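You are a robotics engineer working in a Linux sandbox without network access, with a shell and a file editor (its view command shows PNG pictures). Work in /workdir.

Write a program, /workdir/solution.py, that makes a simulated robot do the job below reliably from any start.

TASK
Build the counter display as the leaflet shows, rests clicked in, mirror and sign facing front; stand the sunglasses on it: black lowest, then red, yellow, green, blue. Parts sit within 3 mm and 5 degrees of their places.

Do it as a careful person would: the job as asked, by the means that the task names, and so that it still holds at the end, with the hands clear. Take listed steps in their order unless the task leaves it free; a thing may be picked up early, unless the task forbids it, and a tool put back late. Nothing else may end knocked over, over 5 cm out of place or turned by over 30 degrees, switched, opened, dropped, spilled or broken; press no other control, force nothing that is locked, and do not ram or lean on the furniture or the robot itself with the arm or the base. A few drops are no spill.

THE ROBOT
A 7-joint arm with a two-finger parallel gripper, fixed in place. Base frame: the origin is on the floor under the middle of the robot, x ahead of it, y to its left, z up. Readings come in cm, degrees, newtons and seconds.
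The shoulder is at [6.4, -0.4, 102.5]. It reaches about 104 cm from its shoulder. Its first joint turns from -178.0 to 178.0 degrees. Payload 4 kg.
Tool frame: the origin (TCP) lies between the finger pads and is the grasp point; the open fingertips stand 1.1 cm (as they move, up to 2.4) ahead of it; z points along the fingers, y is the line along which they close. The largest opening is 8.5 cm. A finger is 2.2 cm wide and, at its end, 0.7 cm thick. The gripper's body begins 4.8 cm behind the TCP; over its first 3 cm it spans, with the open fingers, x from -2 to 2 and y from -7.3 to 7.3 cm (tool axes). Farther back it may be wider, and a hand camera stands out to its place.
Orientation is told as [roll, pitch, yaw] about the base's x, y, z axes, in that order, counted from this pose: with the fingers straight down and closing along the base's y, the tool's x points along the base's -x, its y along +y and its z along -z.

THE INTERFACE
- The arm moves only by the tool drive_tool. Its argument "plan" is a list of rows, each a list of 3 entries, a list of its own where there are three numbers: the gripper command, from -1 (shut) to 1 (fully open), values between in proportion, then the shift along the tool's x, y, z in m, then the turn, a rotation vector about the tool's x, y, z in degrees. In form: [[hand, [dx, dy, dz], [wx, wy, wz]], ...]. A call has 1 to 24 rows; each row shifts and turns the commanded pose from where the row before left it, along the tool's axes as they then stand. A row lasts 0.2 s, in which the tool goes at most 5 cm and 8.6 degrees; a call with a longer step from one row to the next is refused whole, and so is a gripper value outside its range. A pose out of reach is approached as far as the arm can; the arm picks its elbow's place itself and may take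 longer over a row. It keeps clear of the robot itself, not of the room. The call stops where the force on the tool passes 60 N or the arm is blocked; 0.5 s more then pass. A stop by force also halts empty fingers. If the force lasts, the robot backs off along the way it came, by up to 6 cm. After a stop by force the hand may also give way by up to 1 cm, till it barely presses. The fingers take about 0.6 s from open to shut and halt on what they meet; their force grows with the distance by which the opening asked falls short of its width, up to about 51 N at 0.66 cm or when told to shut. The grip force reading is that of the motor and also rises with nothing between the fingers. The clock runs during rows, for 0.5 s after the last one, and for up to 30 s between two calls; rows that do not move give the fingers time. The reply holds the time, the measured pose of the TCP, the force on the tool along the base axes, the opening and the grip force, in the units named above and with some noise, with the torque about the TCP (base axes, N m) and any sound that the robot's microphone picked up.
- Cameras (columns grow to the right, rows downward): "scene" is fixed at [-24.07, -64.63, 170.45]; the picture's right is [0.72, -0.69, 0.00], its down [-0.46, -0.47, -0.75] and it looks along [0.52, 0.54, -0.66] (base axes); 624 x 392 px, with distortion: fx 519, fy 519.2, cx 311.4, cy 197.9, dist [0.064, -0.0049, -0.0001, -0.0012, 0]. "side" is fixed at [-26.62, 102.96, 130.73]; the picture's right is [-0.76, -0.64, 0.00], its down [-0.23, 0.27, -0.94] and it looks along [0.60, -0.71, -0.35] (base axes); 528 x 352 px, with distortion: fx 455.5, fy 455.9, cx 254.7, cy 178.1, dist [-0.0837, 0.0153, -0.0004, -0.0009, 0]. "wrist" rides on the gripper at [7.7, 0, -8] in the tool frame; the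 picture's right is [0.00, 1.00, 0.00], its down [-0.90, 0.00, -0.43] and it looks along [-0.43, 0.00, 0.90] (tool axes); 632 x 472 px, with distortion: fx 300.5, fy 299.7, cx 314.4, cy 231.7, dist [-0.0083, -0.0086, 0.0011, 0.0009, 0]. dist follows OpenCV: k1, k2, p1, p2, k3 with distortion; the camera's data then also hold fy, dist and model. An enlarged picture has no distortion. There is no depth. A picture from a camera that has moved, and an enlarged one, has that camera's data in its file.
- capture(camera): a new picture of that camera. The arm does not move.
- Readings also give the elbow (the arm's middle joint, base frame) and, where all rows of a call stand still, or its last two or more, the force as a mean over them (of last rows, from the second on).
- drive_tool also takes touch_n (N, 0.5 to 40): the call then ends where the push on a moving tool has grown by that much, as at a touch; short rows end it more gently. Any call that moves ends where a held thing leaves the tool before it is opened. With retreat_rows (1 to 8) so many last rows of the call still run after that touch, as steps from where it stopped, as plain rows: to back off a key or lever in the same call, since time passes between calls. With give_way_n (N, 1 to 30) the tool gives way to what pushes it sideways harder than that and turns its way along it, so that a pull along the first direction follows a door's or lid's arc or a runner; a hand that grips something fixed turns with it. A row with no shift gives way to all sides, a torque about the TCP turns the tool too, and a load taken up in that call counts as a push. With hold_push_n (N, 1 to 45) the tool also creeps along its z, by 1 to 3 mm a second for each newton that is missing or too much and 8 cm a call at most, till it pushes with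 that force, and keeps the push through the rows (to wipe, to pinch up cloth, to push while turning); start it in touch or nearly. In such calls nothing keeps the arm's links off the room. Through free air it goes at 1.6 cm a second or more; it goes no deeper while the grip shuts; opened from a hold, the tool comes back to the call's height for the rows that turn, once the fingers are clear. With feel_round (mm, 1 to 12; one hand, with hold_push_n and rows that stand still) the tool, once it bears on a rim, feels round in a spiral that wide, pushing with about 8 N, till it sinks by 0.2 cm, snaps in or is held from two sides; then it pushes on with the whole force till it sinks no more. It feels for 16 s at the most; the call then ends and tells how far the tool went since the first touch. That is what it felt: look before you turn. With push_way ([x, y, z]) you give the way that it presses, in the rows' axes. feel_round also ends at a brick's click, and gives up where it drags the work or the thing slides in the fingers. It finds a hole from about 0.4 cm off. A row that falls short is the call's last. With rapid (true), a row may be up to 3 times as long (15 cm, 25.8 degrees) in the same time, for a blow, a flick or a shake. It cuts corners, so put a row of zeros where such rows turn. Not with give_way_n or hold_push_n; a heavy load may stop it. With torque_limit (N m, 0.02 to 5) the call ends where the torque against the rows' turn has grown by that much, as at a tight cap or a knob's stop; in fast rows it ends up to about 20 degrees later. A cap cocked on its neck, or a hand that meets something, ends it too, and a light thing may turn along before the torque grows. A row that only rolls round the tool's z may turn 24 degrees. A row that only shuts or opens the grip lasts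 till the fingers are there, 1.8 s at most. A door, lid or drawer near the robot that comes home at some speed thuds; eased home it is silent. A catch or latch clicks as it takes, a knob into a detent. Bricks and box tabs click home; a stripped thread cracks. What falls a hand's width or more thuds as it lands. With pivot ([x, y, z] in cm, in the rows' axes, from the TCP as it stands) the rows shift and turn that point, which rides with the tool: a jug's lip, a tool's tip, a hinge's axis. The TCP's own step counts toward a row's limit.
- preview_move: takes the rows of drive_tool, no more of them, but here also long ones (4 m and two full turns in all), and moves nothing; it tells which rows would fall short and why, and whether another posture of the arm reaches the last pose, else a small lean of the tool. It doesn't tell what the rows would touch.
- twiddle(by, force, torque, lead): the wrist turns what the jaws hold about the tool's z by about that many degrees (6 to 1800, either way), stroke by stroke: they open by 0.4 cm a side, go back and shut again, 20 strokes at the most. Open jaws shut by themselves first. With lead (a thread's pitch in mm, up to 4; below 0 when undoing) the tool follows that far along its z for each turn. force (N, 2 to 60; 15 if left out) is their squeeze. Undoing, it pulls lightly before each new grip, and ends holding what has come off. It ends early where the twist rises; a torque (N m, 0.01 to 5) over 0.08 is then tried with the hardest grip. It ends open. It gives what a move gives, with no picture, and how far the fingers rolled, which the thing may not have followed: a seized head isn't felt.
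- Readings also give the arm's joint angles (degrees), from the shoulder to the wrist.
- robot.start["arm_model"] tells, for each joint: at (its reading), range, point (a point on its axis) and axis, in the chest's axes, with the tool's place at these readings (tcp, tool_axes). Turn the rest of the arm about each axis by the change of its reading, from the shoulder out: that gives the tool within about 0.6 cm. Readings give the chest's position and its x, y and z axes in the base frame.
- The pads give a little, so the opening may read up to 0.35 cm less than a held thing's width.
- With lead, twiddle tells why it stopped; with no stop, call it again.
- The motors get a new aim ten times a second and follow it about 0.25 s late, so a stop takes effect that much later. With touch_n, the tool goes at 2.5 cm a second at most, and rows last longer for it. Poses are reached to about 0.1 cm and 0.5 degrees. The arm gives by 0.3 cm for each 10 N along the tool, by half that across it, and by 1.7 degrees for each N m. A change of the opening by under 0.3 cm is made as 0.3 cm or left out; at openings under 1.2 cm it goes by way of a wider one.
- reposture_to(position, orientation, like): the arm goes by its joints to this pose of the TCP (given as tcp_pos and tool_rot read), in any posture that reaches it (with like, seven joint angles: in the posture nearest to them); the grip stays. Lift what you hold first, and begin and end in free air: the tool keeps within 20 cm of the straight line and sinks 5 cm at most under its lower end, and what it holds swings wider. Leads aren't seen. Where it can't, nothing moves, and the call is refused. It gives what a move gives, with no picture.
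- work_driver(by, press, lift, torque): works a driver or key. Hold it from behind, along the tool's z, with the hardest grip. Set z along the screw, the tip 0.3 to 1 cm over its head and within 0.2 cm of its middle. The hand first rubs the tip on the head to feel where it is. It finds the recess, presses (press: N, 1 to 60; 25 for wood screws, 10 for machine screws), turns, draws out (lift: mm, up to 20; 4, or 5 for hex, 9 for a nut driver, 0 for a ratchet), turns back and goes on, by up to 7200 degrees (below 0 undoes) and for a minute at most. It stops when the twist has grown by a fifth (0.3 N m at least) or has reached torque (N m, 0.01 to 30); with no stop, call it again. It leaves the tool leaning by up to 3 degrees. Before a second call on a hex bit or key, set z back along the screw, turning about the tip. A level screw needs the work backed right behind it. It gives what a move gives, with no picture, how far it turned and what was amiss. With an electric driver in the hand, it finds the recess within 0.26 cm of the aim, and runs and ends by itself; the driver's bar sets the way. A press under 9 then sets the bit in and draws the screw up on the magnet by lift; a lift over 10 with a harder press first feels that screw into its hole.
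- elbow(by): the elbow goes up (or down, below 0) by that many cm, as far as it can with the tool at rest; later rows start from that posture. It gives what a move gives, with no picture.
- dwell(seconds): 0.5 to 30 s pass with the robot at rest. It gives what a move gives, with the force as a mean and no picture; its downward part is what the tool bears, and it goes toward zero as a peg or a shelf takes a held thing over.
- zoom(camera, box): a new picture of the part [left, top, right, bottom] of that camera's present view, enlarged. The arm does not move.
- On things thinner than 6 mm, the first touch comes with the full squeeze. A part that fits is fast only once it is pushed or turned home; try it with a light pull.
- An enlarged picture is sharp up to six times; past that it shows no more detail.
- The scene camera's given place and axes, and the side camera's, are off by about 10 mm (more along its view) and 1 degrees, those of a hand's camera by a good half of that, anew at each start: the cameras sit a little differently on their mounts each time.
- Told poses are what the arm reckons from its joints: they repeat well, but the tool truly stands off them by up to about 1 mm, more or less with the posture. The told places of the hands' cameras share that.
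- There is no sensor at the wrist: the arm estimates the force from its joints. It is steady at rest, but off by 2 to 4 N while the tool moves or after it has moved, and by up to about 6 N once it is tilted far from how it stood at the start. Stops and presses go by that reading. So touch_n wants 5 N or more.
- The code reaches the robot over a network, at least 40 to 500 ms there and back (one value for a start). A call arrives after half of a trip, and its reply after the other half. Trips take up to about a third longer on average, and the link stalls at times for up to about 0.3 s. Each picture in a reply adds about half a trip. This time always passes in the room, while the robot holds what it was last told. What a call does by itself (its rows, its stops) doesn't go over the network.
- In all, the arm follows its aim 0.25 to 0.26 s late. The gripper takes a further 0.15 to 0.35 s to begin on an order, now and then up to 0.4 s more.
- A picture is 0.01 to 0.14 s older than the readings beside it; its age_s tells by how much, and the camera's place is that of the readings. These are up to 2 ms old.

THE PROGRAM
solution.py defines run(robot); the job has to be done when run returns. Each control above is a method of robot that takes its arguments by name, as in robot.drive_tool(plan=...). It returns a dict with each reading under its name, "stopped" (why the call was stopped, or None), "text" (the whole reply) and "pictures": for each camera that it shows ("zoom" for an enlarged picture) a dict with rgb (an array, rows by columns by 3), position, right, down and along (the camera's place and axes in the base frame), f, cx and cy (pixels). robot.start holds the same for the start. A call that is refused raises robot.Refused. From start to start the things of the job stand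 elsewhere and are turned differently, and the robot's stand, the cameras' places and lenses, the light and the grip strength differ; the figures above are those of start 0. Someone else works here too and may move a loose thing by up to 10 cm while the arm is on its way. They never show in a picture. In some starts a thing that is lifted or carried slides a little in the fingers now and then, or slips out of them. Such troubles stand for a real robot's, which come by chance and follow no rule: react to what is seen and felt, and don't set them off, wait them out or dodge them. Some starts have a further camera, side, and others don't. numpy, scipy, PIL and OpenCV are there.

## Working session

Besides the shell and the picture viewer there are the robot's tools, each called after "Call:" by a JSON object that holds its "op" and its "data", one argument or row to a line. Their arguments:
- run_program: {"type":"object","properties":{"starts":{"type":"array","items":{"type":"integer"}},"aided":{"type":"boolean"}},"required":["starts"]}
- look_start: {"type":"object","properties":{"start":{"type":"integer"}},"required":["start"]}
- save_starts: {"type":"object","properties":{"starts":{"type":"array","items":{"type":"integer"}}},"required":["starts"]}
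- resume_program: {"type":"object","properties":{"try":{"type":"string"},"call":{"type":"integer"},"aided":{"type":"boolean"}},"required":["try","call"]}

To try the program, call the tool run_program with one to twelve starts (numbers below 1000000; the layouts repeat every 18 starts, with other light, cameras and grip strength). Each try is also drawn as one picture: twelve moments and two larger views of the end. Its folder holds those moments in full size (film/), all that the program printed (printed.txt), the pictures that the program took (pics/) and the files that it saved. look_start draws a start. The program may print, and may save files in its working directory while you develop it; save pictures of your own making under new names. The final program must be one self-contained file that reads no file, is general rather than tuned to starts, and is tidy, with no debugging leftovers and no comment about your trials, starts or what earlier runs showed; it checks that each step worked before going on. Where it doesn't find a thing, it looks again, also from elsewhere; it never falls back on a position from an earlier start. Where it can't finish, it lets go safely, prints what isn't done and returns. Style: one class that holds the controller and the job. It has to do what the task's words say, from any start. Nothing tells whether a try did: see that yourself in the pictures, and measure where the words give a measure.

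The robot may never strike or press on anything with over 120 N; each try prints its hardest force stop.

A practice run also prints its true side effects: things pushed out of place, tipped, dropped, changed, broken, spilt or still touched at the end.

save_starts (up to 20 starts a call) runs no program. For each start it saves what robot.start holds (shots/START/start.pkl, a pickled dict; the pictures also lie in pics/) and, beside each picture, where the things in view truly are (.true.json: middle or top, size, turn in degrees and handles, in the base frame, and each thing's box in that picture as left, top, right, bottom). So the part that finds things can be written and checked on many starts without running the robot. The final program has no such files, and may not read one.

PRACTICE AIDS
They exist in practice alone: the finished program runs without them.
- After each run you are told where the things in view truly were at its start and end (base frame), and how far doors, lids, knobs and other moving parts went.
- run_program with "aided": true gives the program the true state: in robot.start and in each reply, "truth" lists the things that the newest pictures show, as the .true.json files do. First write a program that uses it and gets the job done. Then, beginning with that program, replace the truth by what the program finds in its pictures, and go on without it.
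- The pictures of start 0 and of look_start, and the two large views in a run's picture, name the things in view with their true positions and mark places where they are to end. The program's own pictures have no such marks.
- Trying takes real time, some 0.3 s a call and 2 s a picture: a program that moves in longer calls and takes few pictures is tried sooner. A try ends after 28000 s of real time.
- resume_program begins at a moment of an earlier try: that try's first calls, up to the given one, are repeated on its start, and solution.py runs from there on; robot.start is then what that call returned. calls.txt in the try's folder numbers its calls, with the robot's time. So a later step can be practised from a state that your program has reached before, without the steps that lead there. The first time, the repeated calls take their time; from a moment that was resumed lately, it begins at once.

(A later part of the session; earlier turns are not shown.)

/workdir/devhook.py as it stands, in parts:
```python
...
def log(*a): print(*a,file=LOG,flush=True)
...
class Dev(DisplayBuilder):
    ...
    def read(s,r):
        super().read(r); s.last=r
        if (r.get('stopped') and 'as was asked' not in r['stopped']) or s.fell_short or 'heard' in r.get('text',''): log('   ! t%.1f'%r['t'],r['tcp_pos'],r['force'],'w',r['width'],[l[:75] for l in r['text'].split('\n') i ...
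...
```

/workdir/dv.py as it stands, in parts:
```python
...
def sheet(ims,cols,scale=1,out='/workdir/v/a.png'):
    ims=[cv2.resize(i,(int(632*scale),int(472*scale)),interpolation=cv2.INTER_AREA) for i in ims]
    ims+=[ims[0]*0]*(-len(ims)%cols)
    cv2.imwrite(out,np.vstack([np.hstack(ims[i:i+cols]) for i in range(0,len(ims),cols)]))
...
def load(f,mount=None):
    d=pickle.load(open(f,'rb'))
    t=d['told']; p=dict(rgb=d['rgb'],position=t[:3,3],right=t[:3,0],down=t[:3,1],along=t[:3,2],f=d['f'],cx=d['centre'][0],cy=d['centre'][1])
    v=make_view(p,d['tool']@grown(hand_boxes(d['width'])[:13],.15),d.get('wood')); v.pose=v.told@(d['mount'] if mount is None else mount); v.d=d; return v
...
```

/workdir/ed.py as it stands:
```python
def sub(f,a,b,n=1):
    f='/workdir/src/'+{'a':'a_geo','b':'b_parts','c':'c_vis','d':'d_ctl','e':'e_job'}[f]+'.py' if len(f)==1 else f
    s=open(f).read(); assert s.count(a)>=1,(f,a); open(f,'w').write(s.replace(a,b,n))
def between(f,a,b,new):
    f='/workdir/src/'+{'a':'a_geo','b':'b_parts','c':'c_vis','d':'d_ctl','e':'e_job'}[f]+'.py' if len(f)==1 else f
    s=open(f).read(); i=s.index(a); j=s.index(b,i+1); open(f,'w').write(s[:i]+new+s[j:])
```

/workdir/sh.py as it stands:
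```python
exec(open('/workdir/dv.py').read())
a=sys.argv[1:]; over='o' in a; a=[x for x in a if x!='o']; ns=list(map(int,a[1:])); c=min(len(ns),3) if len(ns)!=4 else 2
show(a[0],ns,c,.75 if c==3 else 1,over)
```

Call:
{"op": "run_program", "data": {
  "starts": [0,3,12],
  "aided": true
}}

```text
start 0: the program ran to its end; ended at 513 s after 295 calls; force stops 0; side effects: none; picture: runs/017_start0/film.png
truly, at the start (base frame, cm): stepped side middle [50.1, 21.2, 84.3], turned -90.0 degrees; stepped side middle [50.1, -6.2, 84.3], turned -90.0 degrees; display shelf middle [34.8, 35.5, 75.6], turned -90.0 degrees; black display sunglasses middle [53.1, -17.7, 77.3], turned -90.0 degrees; display shelf middle [40.8, 35.5, 75.6], turned -90.0 degrees; red display sunglasses middle [35.1, -17.7, 77.3], turned -90.0 degrees; display shelf middle [46.8, 35.5, 75.6], turned -90.0 degrees; yellow display sunglasses middle [59.1, -17.7, 77.3], turned -90.0 degrees; display shelf middle [52.8, 35.5, 75.6], turned -90.0 degrees; green display sunglasses middle [41.1, -17.7, 77.3], turned -90.0 degrees; display shelf middle [58.8, 35.5, 75.6], turned -90.0 degrees; blue display sunglasses middle [47.1, -17.7, 77.3], turned -90.0 degrees; display mirror middle [64.8, -21.0, 80.5], turned -90.0 degrees; name sign middle [64.8, 35.5, 76.7], turned -90.0 degrees; nose rest middle [35.3, -30.5, 77.6], turned -90.0 degrees; nose rest middle [41.3, -30.5, 77.6], turned -90.0 degrees
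truly, at the end (base frame, cm): stepped side middle [51.4, 16.0, 84.7], turned -90.0 degrees; stepped side middle [51.4, -0.4, 84.7], turned -90.0 degrees; display shelf middle [55.2, 7.8, 87.2], turned -90.0 degrees; black display sunglasses middle [53.2, -17.7, 77.3], turned -90.0 degrees; display shelf middle [40.8, 7.8, 78.8], turned -90.0 degrees; red display sunglasses middle [35.2, -17.7, 77.3], turned -90.0 degrees; display shelf middle [45.6, 7.8, 81.6], turned -90.0 degrees; yellow display sunglasses middle [59.2, -17.7, 77.3], turned -90.0 degrees; display shelf middle [60.0, 7.8, 90.0], turned -90.0 degrees; green display sunglasses middle [41.2, -17.7, 77.3], turned -90.0 degrees; display shelf middle [50.4, 7.8, 84.4], turned -90.0 degrees; blue display sunglasses middle [47.2, -17.7, 77.3], turned -90.0 degrees; display mirror middle [68.1, 7.7, 79.9], turned -89.0 degrees; name sign middle [37.3, 7.8, 77.1], turned -90.0 degrees; nose rest middle [40.7, 7.8, 80.8], turned -90.0 degrees; nose rest middle [45.5, 7.8, 83.6], turned -90.0 degrees
ce, staged) for part in parts) if move]
                               ~~~~~~~~~^^^^^^^^^^^^^^^^^^^^^
  File "solution.py", line 1190, in plan
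    taking, pick_tilts = self.access(part, part.pose, known.pick_tilts)
                         ~~~~~~~~~~~^^^^^^^^^^^^^^^^^^^^^^^^^^^^^^^^^^^
  File "solution.py", line 1152, in access
    tools = self.tray @ pose @ np.array([self.tool_for(part, *choice, placing) for choice in choices])
            ~~~~~~~~~~^~~~~~
ValueError: matmul: Input operand 1 does not have enough dimensions (has 0, gufunc core with signature (n?,k),(k,m?)->(n?,m?) requires 1)

notes ['unseated mirror0 t511', 'nopick mirror t512'] real 967

start 3: the program ran to its end; ended at 283 s after 164 calls; force stops 0; side effects: none; picture: runs/017_start3/film.png
truly, at the start (base frame, cm): stepped side middle [60.1, 31.2, 84.3], turned -90.0 degrees; stepped side middle [60.1, 3.8, 84.3], turned -90.0 degrees; display shelf middle [44.8, 45.5, 75.6], turned -90.0 degrees; black display sunglasses middle [63.1, -7.7, 77.3], turned -90.0 degrees; display shelf middle [50.8, 45.5, 75.6], turned -90.0 degrees; red display sunglasses middle [45.1, -7.7, 77.3], turned -90.0 degrees; display shelf middle [56.8, 45.5, 75.6], turned -90.0 degrees; yellow display sunglasses middle [69.1, -7.7, 77.3], turned -90.0 degrees; display shelf middle [62.8, 45.5, 75.6], turned -90.0 degrees; green display sunglasses middle [51.1, -7.7, 77.3], turned -90.0 degrees; display shelf middle [68.8, 45.5, 75.6], turned -90.0 degrees; blue display sunglasses middle [57.1, -7.7, 77.3], turned -90.0 degrees; display mirror middle [74.8, -11.0, 80.5], turned -90.0 degrees; name sign middle [74.8, 45.5, 76.7], turned -90.0 degrees; nose rest middle [45.3, -20.5, 77.6], turned -90.0 degrees; nose rest middle [51.3, -20.5, 77.6], turned -90.0 degrees
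truly, at the end (base frame, cm): stepped side middle [61.1, 25.7, 84.7], turned -90.0 degrees; stepped side middle [61.1, 9.3, 84.7], turned -90.0 degrees; display shelf middle [47.0, 39.6, 76.3], turned -91.0 degrees; black display sunglasses middle [63.2, -7.7, 77.3], turned -90.0 degrees; display shelf middle [50.5, 17.6, 78.8], turned -90.0 degrees; red display sunglasses middle [45.2, -7.7, 77.3], turned -90.0 degrees; display shelf middle [55.4, 17.5, 81.6], turned -90.0 degrees; yellow display sunglasses middle [69.2, -7.7, 77.3], turned -90.0 degrees; display shelf middle [60.1, 17.5, 84.4], turned -90.0 degrees; green display sunglasses middle [51.2, -7.7, 77.3], turned -90.0 degrees; display shelf middle [64.9, 17.5, 87.2], turned -90.0 degrees; blue display sunglasses middle [57.2, -7.7, 77.3], turned -90.0 degrees; display mirror middle [74.8, -11.0, 80.5], turned -90.0 degrees; name sign middle [74.8, 45.5, 76.7], turned -90.0 degrees; nose rest middle [45.3, -20.5, 77.6], turned -90.0 degrees; nose rest middle [51.3, -20.5, 77.6], turned -90.0 degrees
Not done: shelf 5, rest 1, rest 2, rest 3, rest 4, rest 5, sign 1, mirror 1, glasses 1, glasses 2, glasses 3, glasses 4, glasses 5
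notes ['nomove shelf4', 'nomove shelf4', 'nomove shelf4'] real 311

start 12: the program ran to its end; ended at 689 s after 357 calls; force stops 0; side effects: none; picture: runs/017_start12/film.png
truly, at the start (base frame, cm): stepped side middle [50.1, 16.2, 84.3], turned -90.0 degrees; stepped side middle [50.1, -11.2, 84.3], turned -90.0 degrees; display shelf middle [34.8, 30.5, 75.6], turned -90.0 degrees; black display sunglasses middle [53.1, -22.7, 77.3], turned -90.0 degrees; display shelf middle [40.8, 30.5, 75.6], turned -90.0 degrees; red display sunglasses middle [35.1, -22.7, 77.3], turned -90.0 degrees; display shelf middle [46.8, 30.5, 75.6], turned -90.0 degrees; yellow display sunglasses middle [59.1, -22.7, 77.3], turned -90.0 degrees; display shelf middle [52.8, 30.5, 75.6], turned -90.0 degrees; green display sunglasses middle [41.1, -22.7, 77.3], turned -90.0 degrees; display shelf middle [58.8, 30.5, 75.6], turned -90.0 degrees; blue display sunglasses middle [47.1, -22.7, 77.3], turned -90.0 degrees; display mirror middle [64.8, -26.0, 80.5], turned -90.0 degrees; name sign middle [64.8, 30.5, 76.7], turned -90.0 degrees; nose rest middle [35.3, -35.5, 77.6], turned -90.0 degrees; nose rest middle [41.3, -35.5, 77.6], turned -90.0 degrees
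truly, at the end (base frame, cm): stepped side middle [51.3, 10.8, 84.7], turned -90.0 degrees; stepped side middle [51.3, -5.6, 84.7], turned -90.0 degrees; display shelf middle [45.5, 2.6, 81.6], turned -90.0 degrees; black display sunglasses middle [17.7, -0.6, 5.5], turned 88.0 degrees; display shelf middle [40.7, 2.6, 78.8], turned -90.0 degrees; red display sunglasses middle [43.0, 2.6, 81.3], turned -90.0 degrees; display shelf middle [55.1, 2.6, 87.2], turned -90.0 degrees; yellow display sunglasses middle [59.2, -22.7, 77.3], turned -90.0 degrees; display shelf middle [59.9, 2.6, 90.0], turned -90.0 degrees; green display sunglasses middle [41.2, -22.7, 77.3], turned -90.0 degrees; display shelf middle [50.3, 2.6, 84.4], turned -90.0 degrees; blue display sunglasses middle [47.2, -22.7, 77.3], turned -90.0 degrees; display mirror middle [63.3, 2.6, 95.8], turned -90.0 degrees; name sign middle [37.1, 2.6, 77.1], turned -90.0 degrees; nose rest middle [40.6, 2.6, 80.8], turned -90.0 degrees; nose rest middle [45.4, 2.6, 83.6], turned -90.0 degrees
ce, staged) for part in parts) if move]
                               ~~~~~~~~~^^^^^^^^^^^^^^^^^^^^^
  File "solution.py", line 1190, in plan
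    taking, pick_tilts = self.access(part, part.pose, known.pick_tilts)
                         ~~~~~~~~~~~^^^^^^^^^^^^^^^^^^^^^^^^^^^^^^^^^^^
  File "solution.py", line 1152, in access
    tools = self.tray @ pose @ np.array([self.tool_for(part, *choice, placing) for choice in choices])
            ~~~~~~~~~~^~~~~~
ValueError: matmul: Input operand 1 does not have enough dimensions (has 0, gufunc core with signature (n?,k),(k,m?)->(n?,m?) requires 1)

notes ['retry mirror t578', 'unseated glasses1 t666', 'nopick glasses t681', 'nopick glasses t689'] real 1193
```

```bash
cd /workdir; cat > lg.sh <<'E'
#!/bin/bash
# lg.sh RUN START PATTERN [N]
grep -v "  stock" /workdir/runs/$1_start$2/log.txt | sed -n "/$3/,\$p" | cut -c1-${5:-200} | head -${4:-40}
E
chmod +x lg.sh; ./lg.sh 017 0 "MOVE.*sign" 36; echo; ./lg.sh 017 12 "MOVE.*mirror" 70
```

```text
MOVE t454.0 ('sign', 0) from [14.51 27.98 0.10 | 0.0 -0.0 0.0] grip 0.3 [ 0.   -5.    2.65] dir [ 0.  0. -1.] cam [-0. -1.  0.] tilts 9 0 cost 16.9  0.1s
   v56 t459 c260 q [  32   52    5   63    0   58 -120] w 2.35
   seen True 0.85 134 [-0.30 -0.11 -0.01 | -0.0 -0.1 0.1] TRUE[-0.12 -0.2  -0.13] y-90 t0
   picked True w 0.29 F [0.7 1.7 1. ]
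   v57 t470 c265 q [ 12  22   9 128  -7  30 -87] w 0.29
   held True 0.68 0.67 80 [0.09 -0.01 -0.01 | -0.1 -0.3 -0.1] slid [0.11 -0.01 -0.08 | -1.5 -0.5 -0.2] TRUE[-0.12 -0.17 -0.22] y-90 t3
   disp True 0.63 141 [0.12 0.04 -0.03 | 0.0 0.0 0.1]
   v58 t471 c267 q [ 12  24   9 129  -8  27 -86] w 0.29
   held True 0.65 0.67 86 [0.04 -0.01 -0.01 | -0.1 -0.1 -0.0] slid [0.04 -0.05 -0.11 | -1.9 -0.1 0.0] TRUE[-0.2  -0.17 -0.21] y-90 t3
   disp True 0.63 455 [0.04 0.03 -0.03 | 0.0 0.0 -0.1]
   lowered left -0.05 F [ 1.5 -0.7  5.1] lat [ 0.02 -0.04]
   v59 t483 c275 q [ 12  20  10 127  -7  34 -87] w 1.48
   disp True 0.56 710 [-0.10 0.01 0.03 | 0.0 0.0 0.2]
   seated True 0.73 116 [0.06 0.01 0.02 | -0.1 -0.0 -0.2] 0.69 126 [0.07 -0.02 0.76 | -0.1 -0.2 -0.2] TRUE[-0.07 -0.11 -0.1 ] y-90 t0
MOVE t483.0 ('mirror', 0) from [14.57 -28.46 0.09 | -0.0 -0.3 0.0] grip 0.3 [ 0.   -3.   10.25] dir [ 0.  0. -1.] cam [-0. -1.  0.] tilts 0 0 cost 0.8  0.1s
   v60 t487 c277 q [-16  51  16  50 -12  80 -62] w 2.29
   seen True 0.79 146 [-0.54 -0.00 0.01 | 0.0 1.0 -0.2] TRUE[-0.08 -0.48 -0.1 ] y-90 t0
   picked True w 0.29 F [ 0.8  0.3 -1.5]
   v61 t498 c283 q [  9  39  10  44  -7  98 -91] w 0.29
   held True 0.58 0.64 70 [0.09 -0.33 -0.01 | -0.4 -0.1 0.0] slid [0.09 -0.33 -0.01 | -0.4 -0.1 0.0] TRUE[-0.11 -0.09 -0.1 ] y-90 t0
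   disp True 0.65 870 [0.01 -0.02 0.01 | 0.0 0.0 -0.2] [-0.01 0.00 0.00 | -0.1 -0.0 -0.0] [-0.04 -0.00 0.00 | -0.0 -0.0 0.0]
   v62 t500 c285 q [  9  38  11  48  -7  94 -92] w 0.29
   held True 0.58 0.59 90 [0.09 -0.02 -0.00 | -0.1 -0.1 -0.2] slid [0.10 -0.43 -0.03 | -0.2 -0.1 -0.2] TRUE[-0.11 -0.14 -0.03] y-90 t0
   disp True 0.64 964 [-0.00 -0.03 0.02 | 0.0 0.0 -0.0] [-0.01 -0.00 -0.00 | 0.0 -0.0 0.0] [-0.01 -0.00 0.00 | -0.1 0.0 -0.0]
   lowered left 2.15 F [ 0.5 -0.7  1.9] lat [-0.04  0.  ]
   ! t511.0 [63.28, 5.07, 109.8] [1.3, 0.5, -1.8] w 1.48 ['heard: thud']
   v63 t511 c293 q [  8  39  11  40  -8 101 -91] w 1.48
   disp True 0.66 1111 [-0.04 -0.00 -0.01 | 0.0 0.0 0.1] [-0.01 -0.00 -0.00 | 0.2 -0.0 -0.0] [-0.00 -0.00 0.00 | 0.0 0.0 -0.0]
   seated False 0.16 158 [0.21 -0.01 0.01 | -0.1 0.2 0.1] 0.15 185 [-0.00 -0.07 2.37 | 0.7 1.1 0.1] TRUE[  4.66  -0.2  -16.34] y-89 t154
MOVE t511.0 ('mirror', 0) from [12.74 0.05 15.73 | 0.0 0.0 -0.1] grip 0.3 [ 0.   -3.   10.25] dir [ 0.  0. -1.] cam [-0. -1.  0.] tilts 0 0 cost 0.8  0.1s
   v64 t512 c295 q [  9  39  11  44  -7  98 -92] w 2.29
   seen False 0.18 187 [0.22 -0.07 0.00 | 0.0 0.6 1.3] TRUE[  4.66  -0.2  -16.34] y-89 t154
   picked False w 2.29 F [-0.6  0.5  2.5]
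Traceback (most recent call last):
  File "solution.py", line 1509, in run
    try: _run(robot)

MOVE t537.0 ('mirror', 0) from [14.56 -28.53 0.10 | 0.0 -0.1 -0.1] grip 0.3 [ 0.   -3.   10.25] dir [ 0.  0. -1.] cam [-0. -1.  0.] tilts 0 0 cost 0.8  0.1s
   v60 t546 c286 q [-21  55  18  42 -14  84 -58] w 2.28
   seen True 0.81 151 [-0.10 0.01 0.00 | -0.0 -0.1 0.2] TRUE[-0.13 -0.13 -0.07] y-90 t0
   picked True w 0.29 F [ 0.   0.5 -2.2]
   v61 t560 c293 q [  6  39  18  45 -11  98 -84] w 0.29
   held True 0.61 0.62 61 [0.07 0.00 -0.00 | -0.0 -0.1 -0.1] slid [0.07 -0.05 -0.03 | -0.4 -0.1 -0.1] TRUE[-0.08 -0.29 -0.33] y-90 t2
   disp True 0.68 814 [-0.03 0.02 -0.01 | 0.0 0.0 0.0] [-0.01 0.00 0.00 | -0.1 0.0 -0.0] [-0.04 -0.00 0.00 | -0.0 -0.0 0.0]
   v62 t562 c295 q [  7  38  18  49 -11  95 -84] w 0.29
   held True 0.63 0.61 64 [0.02 -0.00 -0.00 | -0.0 -0.1 0.0] slid [0.02 -0.06 -0.04 | -0.4 -0.1 0.0] TRUE[-0.04 -0.25 -0.34] y-90 t2
   disp True 0.68 971 [0.00 -0.01 -0.00 | 0.0 0.0 -0.0] [0.00 -0.00 0.00 | -0.0 -0.0 0.0] [-0.01 0.00 0.00 | 0.0 0.0 -0.0]
   ! t578.1 [63.78, -0.34, 104.95] [-0.3, 1.4, 0.9] w 0.29 ['stopped in row 4: it sank and bears again, or is held from two sides; the c']
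   lowered left 2.33 F [-0.5  0.3 -3.8] lat [0.54 0.  ]
   v63 t581 c303 q [  7  38  18  49 -11  94 -84] w 0.29
   held True 0.65 0.64 66 [-0.00 0.02 0.00 | 0.1 0.0 0.1] slid [0.00 -0.36 -0.04 | -0.3 0.0 0.1] TRUE[-0.08  0.02 -0.16] y-90 t1
   disp True 0.66 977 [0.02 0.01 -0.01 | 0.0 0.0 -0.0] [0.00 0.00 0.00 | -0.0 -0.0 -0.0] [-0.01 0.00 0.00 | -0.1 -0.0 0.0]
   ! t596.8 [63.48, -0.11, 102.44] [-0.3, 0.9, 0.2] w 0.29 ['stopped in row 4: it sank and bears again, or is held from two sides; the c']
   lowered left -0.17 F [-1.  -0.2  0. ] lat [0.23 0.21]
   v64 t603 c311 q [  6  40  18  44 -11  98 -84] w 1.49
   disp True 0.67 997 [-0.03 -0.01 0.00 | 0.0 0.0 0.0] [0.01 -0.00 0.00 | 0.1 0.0 0.0] [0.00 -0.00 0.00 | 0.0 0.0 0.0]
   seated True 0.74 157 [-0.25 0.01 -0.01 | -0.1 1.4 0.2] 0.58 145 [-0.17 -0.01 2.32 | 0.3 1.4 0.3] TRUE[ 0.01 -0.09 -0.37] y-90 t0
MOVE t603.0 ('glasses', 0) from [2.69 -25.22 0.00 | 0.0 4.0 -0.1] grip 1.3 [ 0.25 -3.6   3.75] dir [ 0.  0. -1.] cam [-0. -1.  0.] tilts 2 3 cost 0.0  0.0s
   v65 t608 c313 q [-19  44  18  79 -13  61 -52] w 2.88
   seen True 0.43 242 [0.12 -0.06 0.01 | 0.1 -1.6 0.0] TRUE[-0.14 -0.11 -0.07] y-90 t6
   picked True w 1.32 F [ 0.2  0.7 -0.4]
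   v66 t622 c320 q [  9  16  13 123  -6  39 -83] w 1.32
   held True 0.54 0.54 140 [0.19 0.00 -0.01 | -0.0 -1.1 -0.9] slid [0.17 -0.01 0.05 | -0.0 -0.8 -0.9] TRUE[-0.04 -0.04 -0.04] y-90 t4
   disp True 0.59 1014 [0.01 -0.04 -0.03 | 0.0 0.0 0.1] [0.02 0.00 0.00 | -0.0 0.0 0.1]
   v67 t624 c322 q [  8  19  12 123  -6  36 -81] w 1.32
   held True 0.54 0.56 177 [0.05 0.02 0.01 | 0.2 -0.3 -0.0] slid [0.08 0.01 0.09 | 0.4 -0.6 -0.0] TRUE[-0.07 -0.05  0.03] y-89 t3
   disp True 0.65 687 [0.02 -0.03 0.01 | 0.0 0.0 0.0] [0.01 0.00 0.00 | 0.0 0.0 0.0]
   lowered left -0.00 F [-0.5  0.2  0.2] lat [-0.    0.02]
   v68 t636 c329 q [  9  16  13 121  -5  42 -82] w 2.47
   disp True 0.69 924 [-0.04 0.04 0.02 | 0.0 0.0 0.1] [-0.01 0.02 0.01 | 0.0 0.0 0.1]
   seated True 0.43 190 [-0.07 -0.01 0.00 | -0.0 1.0 -0.7] 0.42 207 [0.14 -0.27 1.22 | 0.6 0.9 -1.4] TRUE[ 0.16 -0.08 -0.06] y-89 t4
MOVE t636.0 ('glasses', 1) from [-15.33 -25.19 0.01 | 0.1 3.5 -0.2] grip 1.3 [ 0.25 -3.6   3.75] dir [ 0.  0. -1.] cam [-0. -1.  0.] tilts 2 3 cost 0.0  0.0s
   v69 t640 c331 q [-28  28  18 111 -10  44 -39] w 2.88
   seen True 0.54 234 [-0.28 -0.06 -0.01 | 0.0 2.1 0.3] TRUE[ 0.04 -0.11 -0.07] y-90 t6
   picked True w 1.27 F [-1.3  1.3 -1.3]
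   v70 t653 c338 q [  7  18  12 112  -6  47 -82] w 1.27
   held True 0.57 0.57 143 [0.17 -0.00 0.00 | 0.1 -0.3 -1.8] slid [0.19 -0.05 0.06 | 0.3 -0.5 -1.7] TRUE[-0.05 -0.15  0.  ] y-91 t3
   disp True 0.58 1368 [0.02 -0.00 0.01 | 0.0 0.0 -0.1] [-0.00 -0.02 -0.00 | 0.0 0.0 -0.0]
   v71 t655 c340 q [  7  20  12 114  -6  44 -81] w 1.27
   held True 0.56 0.55 176 [-0.00 0.02 0.02 | 0.2 0.3 -0.2] slid [0.02 -0.02 0.07 | 0.2 0.1 -0.1] TRUE[-0.02 -0.14 -0.02] y-89 t3
   disp True 0.64 924 [0.03 -0.02 0.01 | 0.0 0.0 -0.1] [-0.01 0.00 0.00 | 0.0 0.0 -0.0]
   lowered left -0.01 F [ 0.5 -0.4  1.2] lat [ 0.08 -0.06]
   v72 t666 c346 q [  8  18  12 112  -5  48 -81] w 2.47
   disp True 0.62 1265 [-0.03 -0.00 -0.00 | 0.0 0.0 0.0] [0.00 0.01 0.00 | 0.0 0.0 0.1]
   seated False 0.41 186 [0.13 -0.06 -0.03 | 0.2 0.2 -1.5] 0.53 194 [0.14 -0.01 1.39 | 0.0 1.3 -0.8] TRUE[-0.01 -0.17 -1.47] y-89 t3
MOVE t666.3 ('glasses', 1) from [-5.46 -0.00 8.29 | 0.1 1.3 -0.7] grip 1.3 [ 0.25 -3.6   3.75] dir [ 0.  0. -1.] cam [-0. -1.  0.] tilts 2 3 cost 0.0  0.0s
   v73 t668 c348 q [  8  18  13 107  -5  55 -84] w 2.88
   seen True 0.52 242 [0.02 -0.18 0.00 | -0.0 0.2 0.2] TRUE[-0.03  0.02 -1.47] y-89 t3
   ! t681.4 [45.24, -1.14, 93.44] [-1.2, 1.5, -1.5] w 2.4 ['heard: thud']
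   picked False w 2.4 F [-1.2  1.5 -1.5]
MOVE t681.4 ('glasses', 1) from [-5.45 -0.19 8.29 | 0.0 1.5 -0.5] grip 1.3 [ 0.25 -3.6   3.75] dir [ 0.  0. -1.] cam [0. 1. 0.] tilts 2 3 cost 0.0  0.0s
   v74 t689 c357 q [-21  20 -24 105  10  56  82] w 2.88
   seen False 0.21 247 [-0.71 -0.05 -0.02 | -0.0 1.1 0.7] TRUE[-2.13  0.12 -4.37] y-90 t156
   picked False w 2.88 F [-0.1  0.4 -0.9]
Traceback (most recent call last):
  File "solution.py", line 1509, in run
    try: _run(robot)
         ~~~~^^^^^^^
  File "solution.py", line 1424, in run
    undone = builder.build()
  File "solution.py", line 1410, in build
    if not self.fill(place):
           ~~~~~~~~~^^^^^^^
  File "solution.py", line 1395, in fill
    move = self.choose(place)
  File "solution.py", line 1475, in choose
    t=time.time(); m=super().choose(place); pickle.dump(s.state(),open('s_%.0f.pkl'%s.last['t'],'wb'))
```

View /workdir/runs/017_start12/film.png

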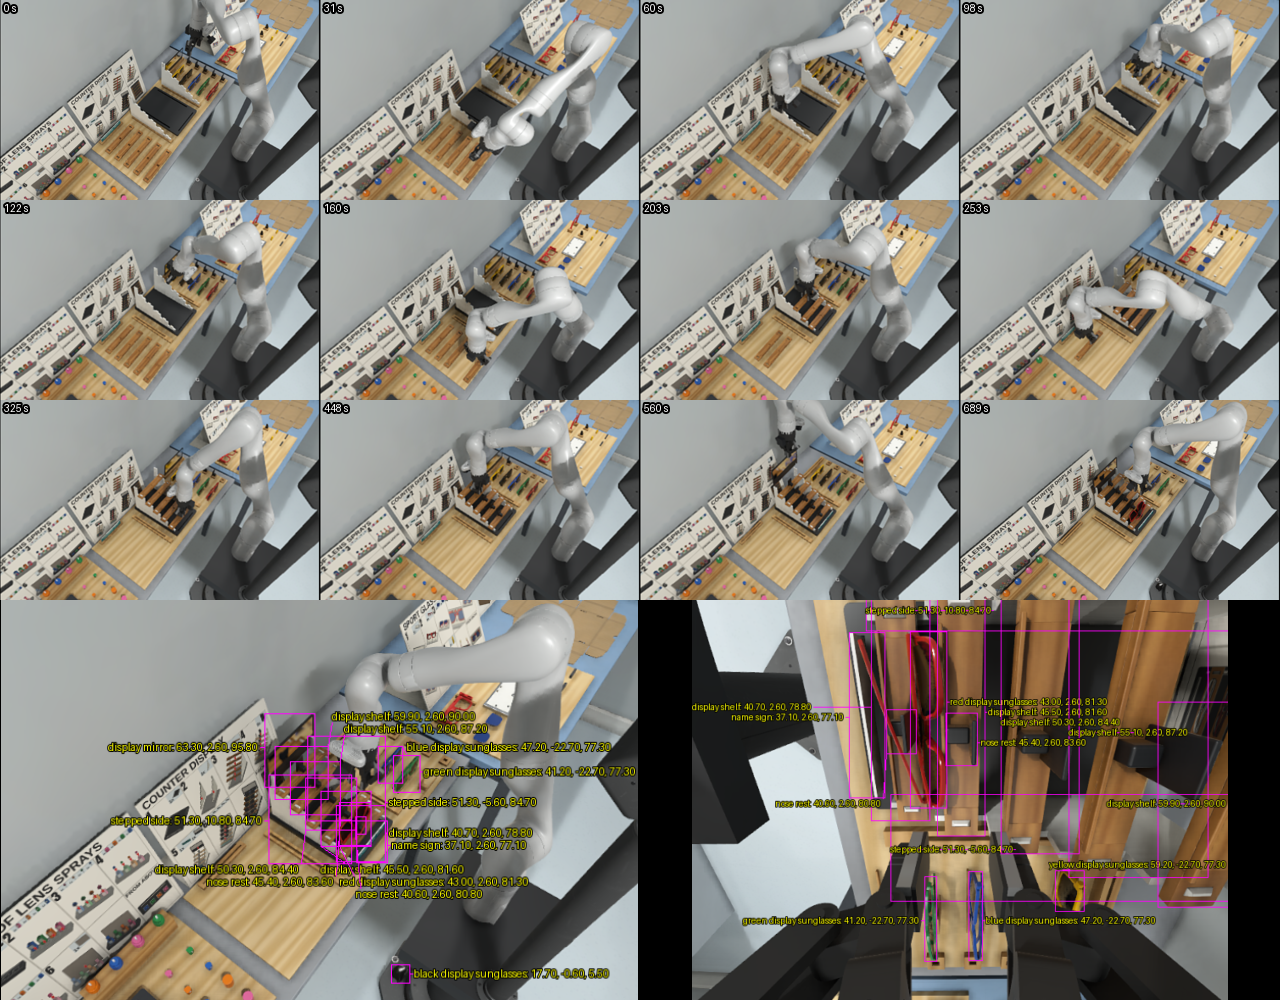

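```bash
cd /workdir && python3 - <<'E'
exec(open('dv.py').read())
ims=[]
for r,n in(('017_start0',60),('017_start0',62),('017_start12',62),('017_start12',64),('017_start12',71),('017_start12',72)):
    v=load('runs/%s/v%03d.pkl'%(r,n)); ims.append(v.rgb[:,:,::-1].copy())
sheet(ims,3,.85)
E
grep -n "disp True\|MOVE\|press\|lowered" runs/017_start0/log.txt | sed -n '/rest., 0/,/sign/p' | cut -c1-90 | awk '{$1=$1};1' | cut -c1-75
```

```text
127:MOVE t260.8 ('rest', 0) from [-15.00 -37.96 0.89 | -0.0 -0.0 0.1] grip 
133: disp True 0.71 808 [-0.00 -0.01 -0.00 | 0.0 0.0 0.1] [-0.00 -0.00 -0.0
136: disp True 0.75 592 [-0.01 0.01 0.01 | 0.0 0.0 0.0] [-0.00 0.00 -0.01 |
137: lowered left 0.06 F [-0.8 -0.5 8.6] lat [-0.08 0.12]
139: press True F [-4.9 -2.8 32.8] dz -0.23
141: disp True 0.46 848 [0.10 0.11 0.07 | 0.0 0.0 -0.1] [-0.04 -0.00 -0.00 
143:MOVE t310.2 ('rest', 1) from [-9.00 -37.97 0.89 | -0.0 -0.0 -0.1] grip 
149: disp True 0.75 611 [0.01 -0.05 -0.05 | 0.0 0.0 -0.1] [0.00 -0.02 -0.01
152: disp True 0.67 832 [-0.03 0.02 0.01 | 0.0 0.0 0.0] [-0.00 0.00 -0.01 |
153: lowered left 0.03 F [ 0.1 -1.4 9.6] lat [-0.03 0.23]
155: press True F [-0.9 -1.3 18.4] dz -0.09
157: disp True 0.50 871 [0.12 0.13 0.01 | 0.0 0.0 0.0] [-0.04 0.00 -0.00 | 
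159:MOVE t355.7 ('rest', 2) from [-3.01 -37.98 0.89 | -0.0 -0.0 0.0] grip 1
165: disp True 0.65 890 [0.04 -0.05 -0.02 | 0.0 0.0 -0.2] [-0.03 -0.02 -0.0
168: disp True 0.66 744 [0.03 0.04 0.04 | 0.0 0.0 0.1] [0.00 0.01 -0.00 | 0
169: lowered left 0.17 F [-0.6 0.6 0.6] lat [-0.03 0.03]
171: press True F [-8.6 -1.5 31.1] dz -0.24
173: disp True 0.65 999 [0.03 0.01 0.02 | 0.0 0.0 -0.1] [-0.02 0.00 -0.01 |
175:MOVE t388.4 ('rest', 3) from [3.02 -37.99 0.86 | -0.0 -0.0 -0.1] grip 1
181: disp True 0.71 572 [-0.03 -0.05 -0.07 | 0.0 0.0 -0.1] [0.01 -0.02 -0.0
184: disp True 0.65 904 [0.01 0.02 0.00 | 0.0 0.0 0.0] [-0.00 -0.00 -0.01 |
185: lowered left 0.13 F [-0.3 0.5 1.1] lat [-0.02 -0.02]
187: press True F [-10.7 -0.6 35.3] dz -0.29
189: disp True 0.69 980 [0.03 0.02 0.01 | 0.0 0.0 0.0] [0.01 -0.00 -0.01 | 
191:MOVE t421.5 ('rest', 4) from [9.01 -37.97 0.87 | -0.0 -0.0 -0.5] grip 1
197: disp True 0.71 770 [-0.02 -0.02 -0.02 | 0.0 0.0 -0.1] [0.00 -0.00 -0.0
200: disp True 0.67 701 [0.00 -0.00 0.02 | 0.0 0.0 0.0] [-0.00 0.00 -0.01 |
201: lowered left 0.09 F [-0.6 -1.6 5.8] lat [-0.02 0.01]
203: press True F [-7.1 -2.2 23.2] dz -0.12
205: disp True 0.66 800 [0.03 0.01 -0.00 | 0.0 0.0 0.0] [-0.00 -0.00 -0.00 
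207:MOVE t454.0 ('sign', 0) from [14.51 27.98 0.10 | 0.0 -0.0 0.0] grip 0.3
```

View /workdir/v/a.png

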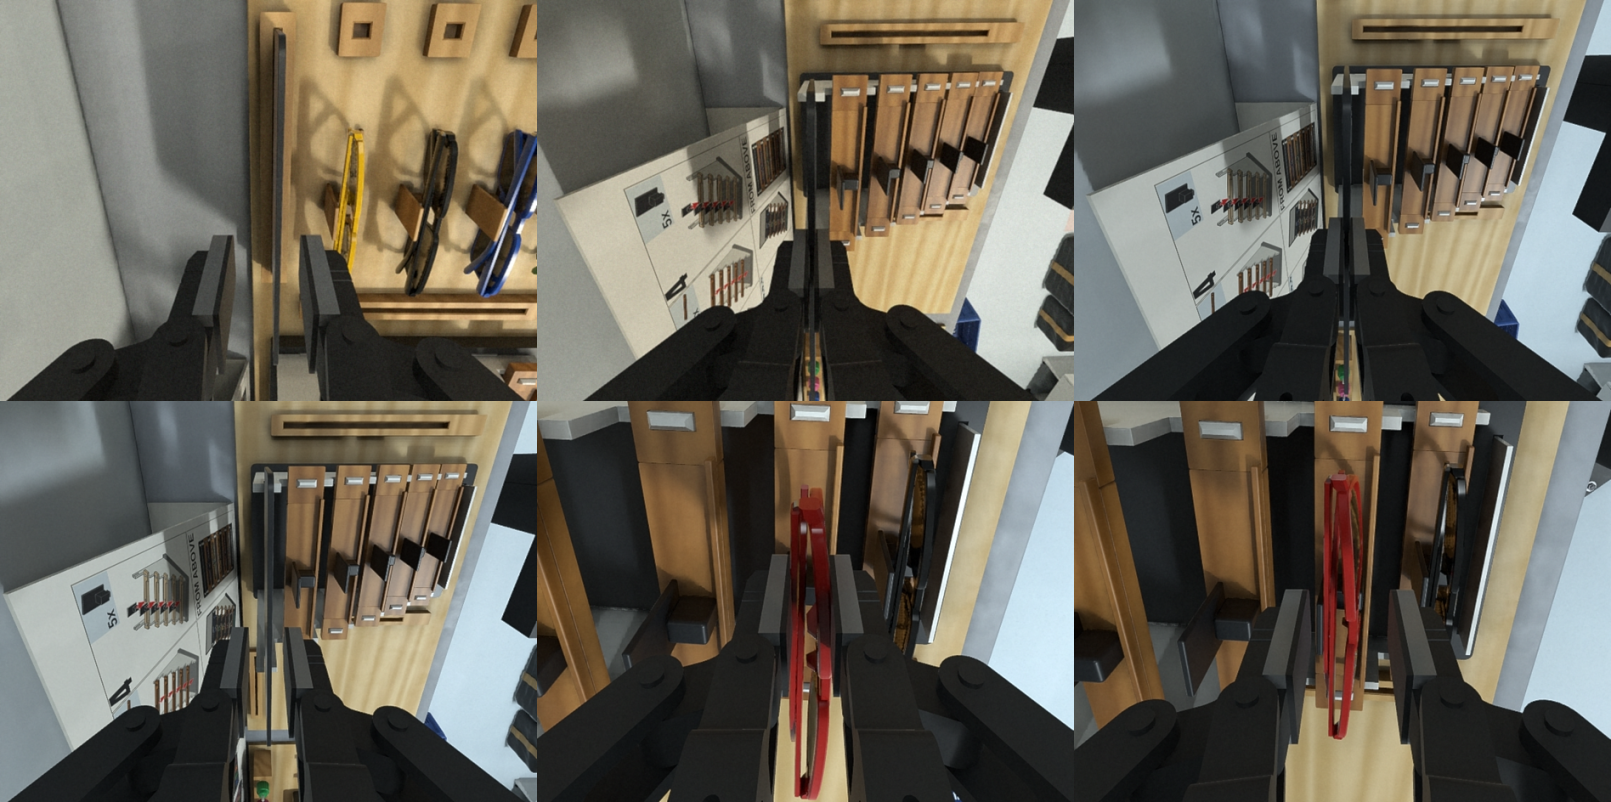

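```bash
cd /workdir && grep "stock shelf\|MOVE\|^tray" runs/017_start3/log.txt | cut -c1-150; ./lg.sh 017 3 "NO MOVE" 5; python3 sh.py 017_start3 5 6 40 41
```

```text
  stock shelf  [-9.54 27.97 0.04 | 0.0 -0.0 -0.0]
  stock shelf  [2.46 27.97 0.01 | 0.0 0.0 -0.0]
  stock shelf  [-15.53 27.97 0.04 | 0.0 0.0 0.0]
  stock shelf  [-3.55 27.98 0.02 | -0.0 0.0 0.0]
  stock shelf  [8.46 27.97 -0.01 | 0.0 -0.1 -0.1]
tray [60.34 17.43 74.86 | 0.0 0.0 -0.1] mount [-0.41 0.15 0.12 | -0.9 -0.5 0.3] wood [4.82 0.   0.35] True
MOVE t44.5 ('side', 0) from [-0.26 13.67 0.14 | 0.0 0.0 -0.0] grip 0.6 [3.8 0.  9.6] dir [ 0.  0. -1.] cam [-1.  0.  0.] tilts 0 0 cost 0.0  0.0s
MOVE t73.0 ('side', 1) from [-0.23 -13.67 0.19 | 0.1 0.2 -0.0] grip 0.6 [3.8 0.  9.6] dir [ 0.  0. -1.] cam [-1.  0.  0.] tilts 0 0 cost 3.4  0.0s
MOVE t97.7 ('shelf', 0) from [-9.54 27.97 0.04 | 0.0 -0.0 -0.0] grip 3 [0.   0.   0.22] dir [ 0.  0. -1.] cam [-0. -1.  0.] tilts 0 0 cost 0.0  0.1s
MOVE t131.2 ('shelf', 1) from [-15.53 27.97 0.04 | 0.0 0.0 0.0] grip 3 [0.   0.   0.22] dir [ 0.  0. -1.] cam [-0. -1.  0.] tilts 0 0 cost 0.0  0.1s
MOVE t144.5 ('shelf', 1) from [-3.55 27.98 0.02 | -0.0 0.0 0.0] grip 3 [0.   0.   0.22] dir [ 0.  0. -1.] cam [-0. -1.  0.] tilts 0 0 cost 0.0  0.1s
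MOVE t168.6 ('shelf', 2) from [2.46 27.97 0.01 | 0.0 0.0 -0.0] grip 3 [0.   0.   0.41] dir [ 0.    0.17 -0.98] cam [-0. -1. -0.] tilts 0 0 cost 0.8  0
MOVE t194.9 ('shelf', 3) from [8.46 27.97 -0.01 | 0.0 -0.1 -0.1] grip 3 [0.  0.  0.6] dir [ 0.    0.34 -0.94] cam [-0. -1. -0.] tilts 0 0 cost 1.7  0.
NO MOVE ('shelf', 4)
  stock shelf  None
NO MOVE ('shelf', 4)
  stock shelf  None
NO MOVE ('shelf', 4)
NO MOVE ('shelf', 4)
   v33 t226 c136 q [ 10  39  27  57  -8  90 -78] w 4.2
   v34 t229 c138 q [  52   37   28   56    2   89 -118] w 4.2
   v35 t234 c140 q [-42   8  -9 111 -20  47  44] w 4.2
   v36 t239 c142 q [ 54  34 -13  76  34  63 -78] w 4.2
```

View /workdir/v/a.png

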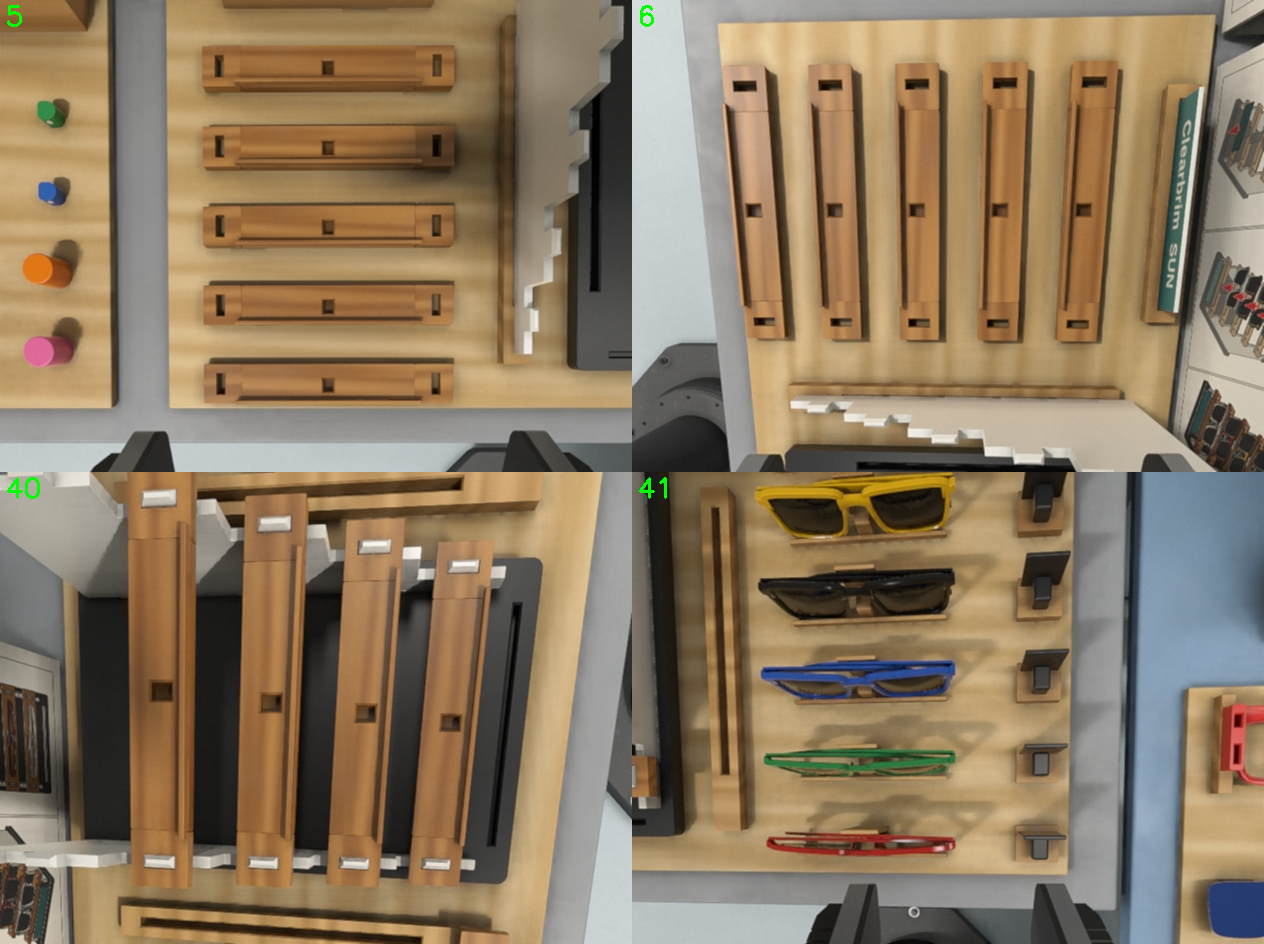

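```bash
cd /workdir && ./lg.sh 017 3 "MOVE t131" 10; python3 sh.py 017_start3 36 37; cat runs/017_start3/calls.txt | sed -n 74,84p | cut -c1-170
```

```text
MOVE t131.2 ('shelf', 1) from [-15.53 27.97 0.04 | 0.0 0.0 0.0] grip 3 [0.   0.   0.22] dir [ 0.  0. -1.] cam [-0. -1.  0.] tilts 0 0 cost 0.0  0.1s
   v20 t134 c77 q [  61   52   25   70  -22   63 -125] w 4.63
   seen True 0.68 0.55 242 [-0.06 -0.03 -0.04 | -0.1 0.0 0.0] TRUE[-0.09  0.11 -0.08] y-90 t0
   picked True w 3.0 F [ 0.3  0.7 -0.7]
   ! t143.1 [49.35, 33.33, 86.78] [-0.7, 0.9, 0.1] w 0.04 ['stopped in row 7: the held thing left the tool; the commanded pose is now t']
MOVE t144.5 ('shelf', 1) from [-3.55 27.98 0.02 | -0.0 0.0 0.0] grip 3 [0.   0.   0.22] dir [ 0.  0. -1.] cam [-0. -1.  0.] tilts 0 0 cost 0.0  0.1s
   v21 t147 c84 q [  49   64   24   41  -22   78 -123] w 4.6
   seen True 0.79 0.63 242 [-0.03 0.00 -0.03 | 0.0 0.0 -0.1] TRUE[-0.1   0.11 -0.07] y-90 t0
   picked True w 3.0 F [-0.7 -0.1 -0.9]
   v22 t158 c91 q [ 34  40  24  86 -18  58 -95] w 3.0
74 131.2 s drive_tool
75 131.3 s zoom
76 134.4 s drive_tool
77 134.5 s zoom
78 137.7 s drive_tool
79 139.6 s drive_tool
80 141.2 s drive_tool
81 143.1 s drive_tool
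82 144.5 s drive_tool
83 146.6 s drive_tool
84 146.7 s zoom
```

View /workdir/v/a.png

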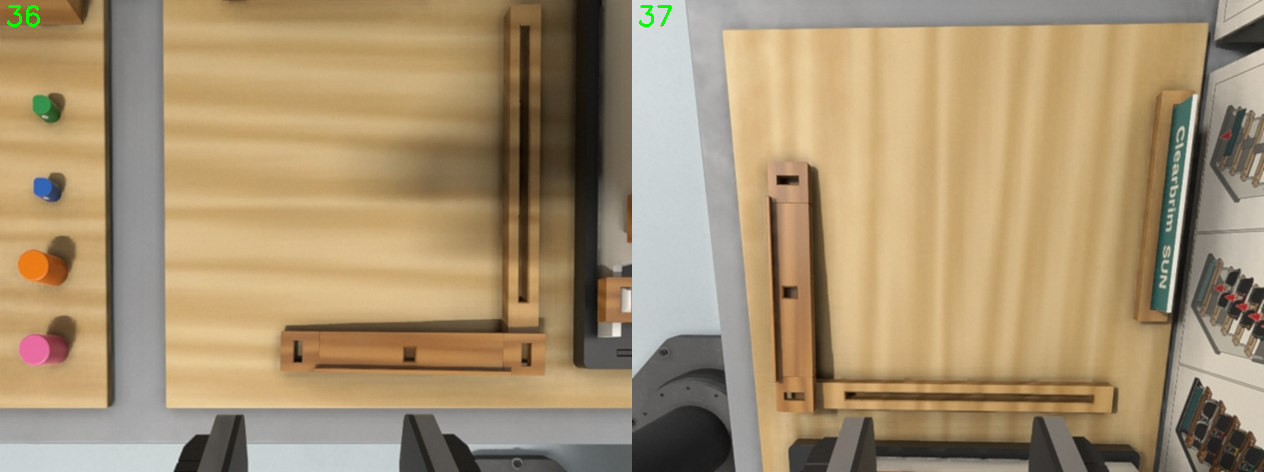

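```bash
cd /workdir
python3 - <<'E'
import pickle,glob
for r in('017_start12','017_start0'):
  last={}
  for f in sorted(glob.glob('runs/%s/v*.pkl'%r)):
    d=pickle.load(open(f,'rb'))
    for t in d['truth']:
        if 'sunglasses' in t['name']:
            k=t['name'].split()[0]; val=(tuple(t['centre']),t['tilt'],tuple(t['foot_top_z']))
            if last.get(k)!=val and k in('black','yellow'): print(r,f[-7:-4],k,val,t['size'])
            last[k]=val
E
python3 - <<'E'
import pickle,numpy as np
for n in range(18):
    s=pickle.load(open(f'/workdir/shots/{n}/start.pkl','rb')); p=s['pictures']
    print(n,np.round(p['scene']['position']),round(p['scene']['f']),p['scene']['rgb'].shape[1],np.round(p['side']['position']) if 'side' in p else None,round(p['wrist']['f']),p['wrist']['rgb'].shape[:2])
E
```

```text
017_start12 001 black ((53.1, -22.7, 77.3), 4, (74.9, 79.8)) [13.6, 1.1, 4.8]
017_start12 001 yellow ((59.1, -22.7, 77.3), 4, (74.9, 79.8)) [13.6, 1.1, 4.8]
017_start12 013 yellow ((59.2, -22.7, 77.3), 4, (74.9, 79.8)) [13.6, 1.1, 4.8]
017_start12 017 black ((53.2, -22.7, 77.3), 4, (74.9, 79.8)) [13.6, 1.1, 4.8]
017_start12 021 black ((53.2, -22.7, 77.3), 5, (74.9, 79.8)) [13.6, 1.1, 4.8]
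017_start12 025 yellow ((59.2, -22.7, 77.3), 5, (74.9, 79.8)) [13.6, 1.1, 4.8]
017_start12 043 black ((53.2, -22.7, 77.3), 6, (74.9, 79.8)) [13.6, 1.1, 4.8]
017_start12 045 yellow ((59.2, -22.7, 77.3), 6, (74.9, 79.8)) [13.6, 1.1, 4.8]
017_start12 066 black ((39.9, 2.7, 85.5), 4, (83.1, 88.0)) [13.6, 1.1, 4.8]
017_start12 067 black ((39.9, 2.6, 84.0), 3, (81.5, 86.4)) [13.6, 1.1, 4.8]
017_start12 068 black ((40.2, 2.6, 81.4), 4, (79.0, 83.9)) [13.6, 1.1, 4.8]
017_start12 070 black ((40.2, 2.6, 81.4), 5, (79.0, 83.9)) [13.6, 1.1, 4.8]
017_start12 074 black ((17.7, -0.6, 5.5), 90, (4.9, 6.2)) [13.6, 1.1, 4.8]
017_start0 001 black ((53.1, -17.7, 77.3), 4, (74.9, 79.8)) [13.6, 1.1, 4.8]
017_start0 001 yellow ((59.1, -17.7, 77.3), 4, (74.9, 79.8)) [13.6, 1.1, 4.8]
017_start0 011 black ((53.2, -17.7, 77.3), 5, (74.9, 79.8)) [13.6, 1.1, 4.8]
017_start0 011 yellow ((59.2, -17.7, 77.3), 4, (74.9, 79.8)) [13.6, 1.1, 4.8]
017_start0 013 yellow ((59.2, -17.7, 77.3), 5, (74.9, 79.8)) [13.6, 1.1, 4.8]
017_start0 039 black ((53.2, -17.7, 77.3), 6, (74.9, 79.8)) [13.6, 1.1, 4.8]
017_start0 043 yellow ((59.2, -17.7, 77.3), 6, (74.9, 79.8)) [13.6, 1.1, 4.8]
0 [-24. -65. 170.] 519 624 [-27. 103. 131.] 300 (472, 632)
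1 [ -1.  70. 197.] 519 624 [-16.  78. 115.] 300 (472, 632)
2 [  4. -56. 150.] 428 624 [-22. 101. 131.] 300 (472, 632)
3 [ 27.  90. 138.] 386 624 [-46. 138. 149.] 300 (472, 632)
4 [-11. -54. 184.] 519 624 [-16.  70. 127.] 300 (472, 632)
5 [ 13. -30. 164.] 438 624 [  8.  84. 125.] 300 (472, 632)
6 [ 34.  89. 149.] 357 624 [ -9. -38. 119.] 300 (472, 632)
7 [-25.  97. 167.] 519 624 [-48. 149. 146.] 300 (472, 632)
8 [ -2. -51. 136.] 484 624 [-24. 100. 124.] 300 (472, 632)
9 [-25.  89. 152.] 519 624 [ -3. -55. 114.] 300 (472, 632)
10 [ 22.  98. 178.] 515 624 [-25. 101. 141.] 300 (472, 632)
11 [ -8. -48. 152.] 443 624 [-19.  63. 128.] 300 (472, 632)
12 [  6.  67. 192.] 491 624 [-18. -63. 108.] 300 (472, 632)
13 [ 20. -36. 162.] 406 624 [ -4.  66. 120.] 300 (472, 632)
14 [ 13.  62. 161.] 360 624 [-17. -53. 110.] 300 (472, 632)
15 [ 10.  79. 135.] 464 624 [ -1. -59. 121.] 300 (472, 632)
16 [  4. -51. 135.] 463 624 [-30. 102. 118.] 300 (472, 632)
17 [ 19. -31. 163.] 413 624 [ 42.  98. 128.] 300 (472, 632)
```

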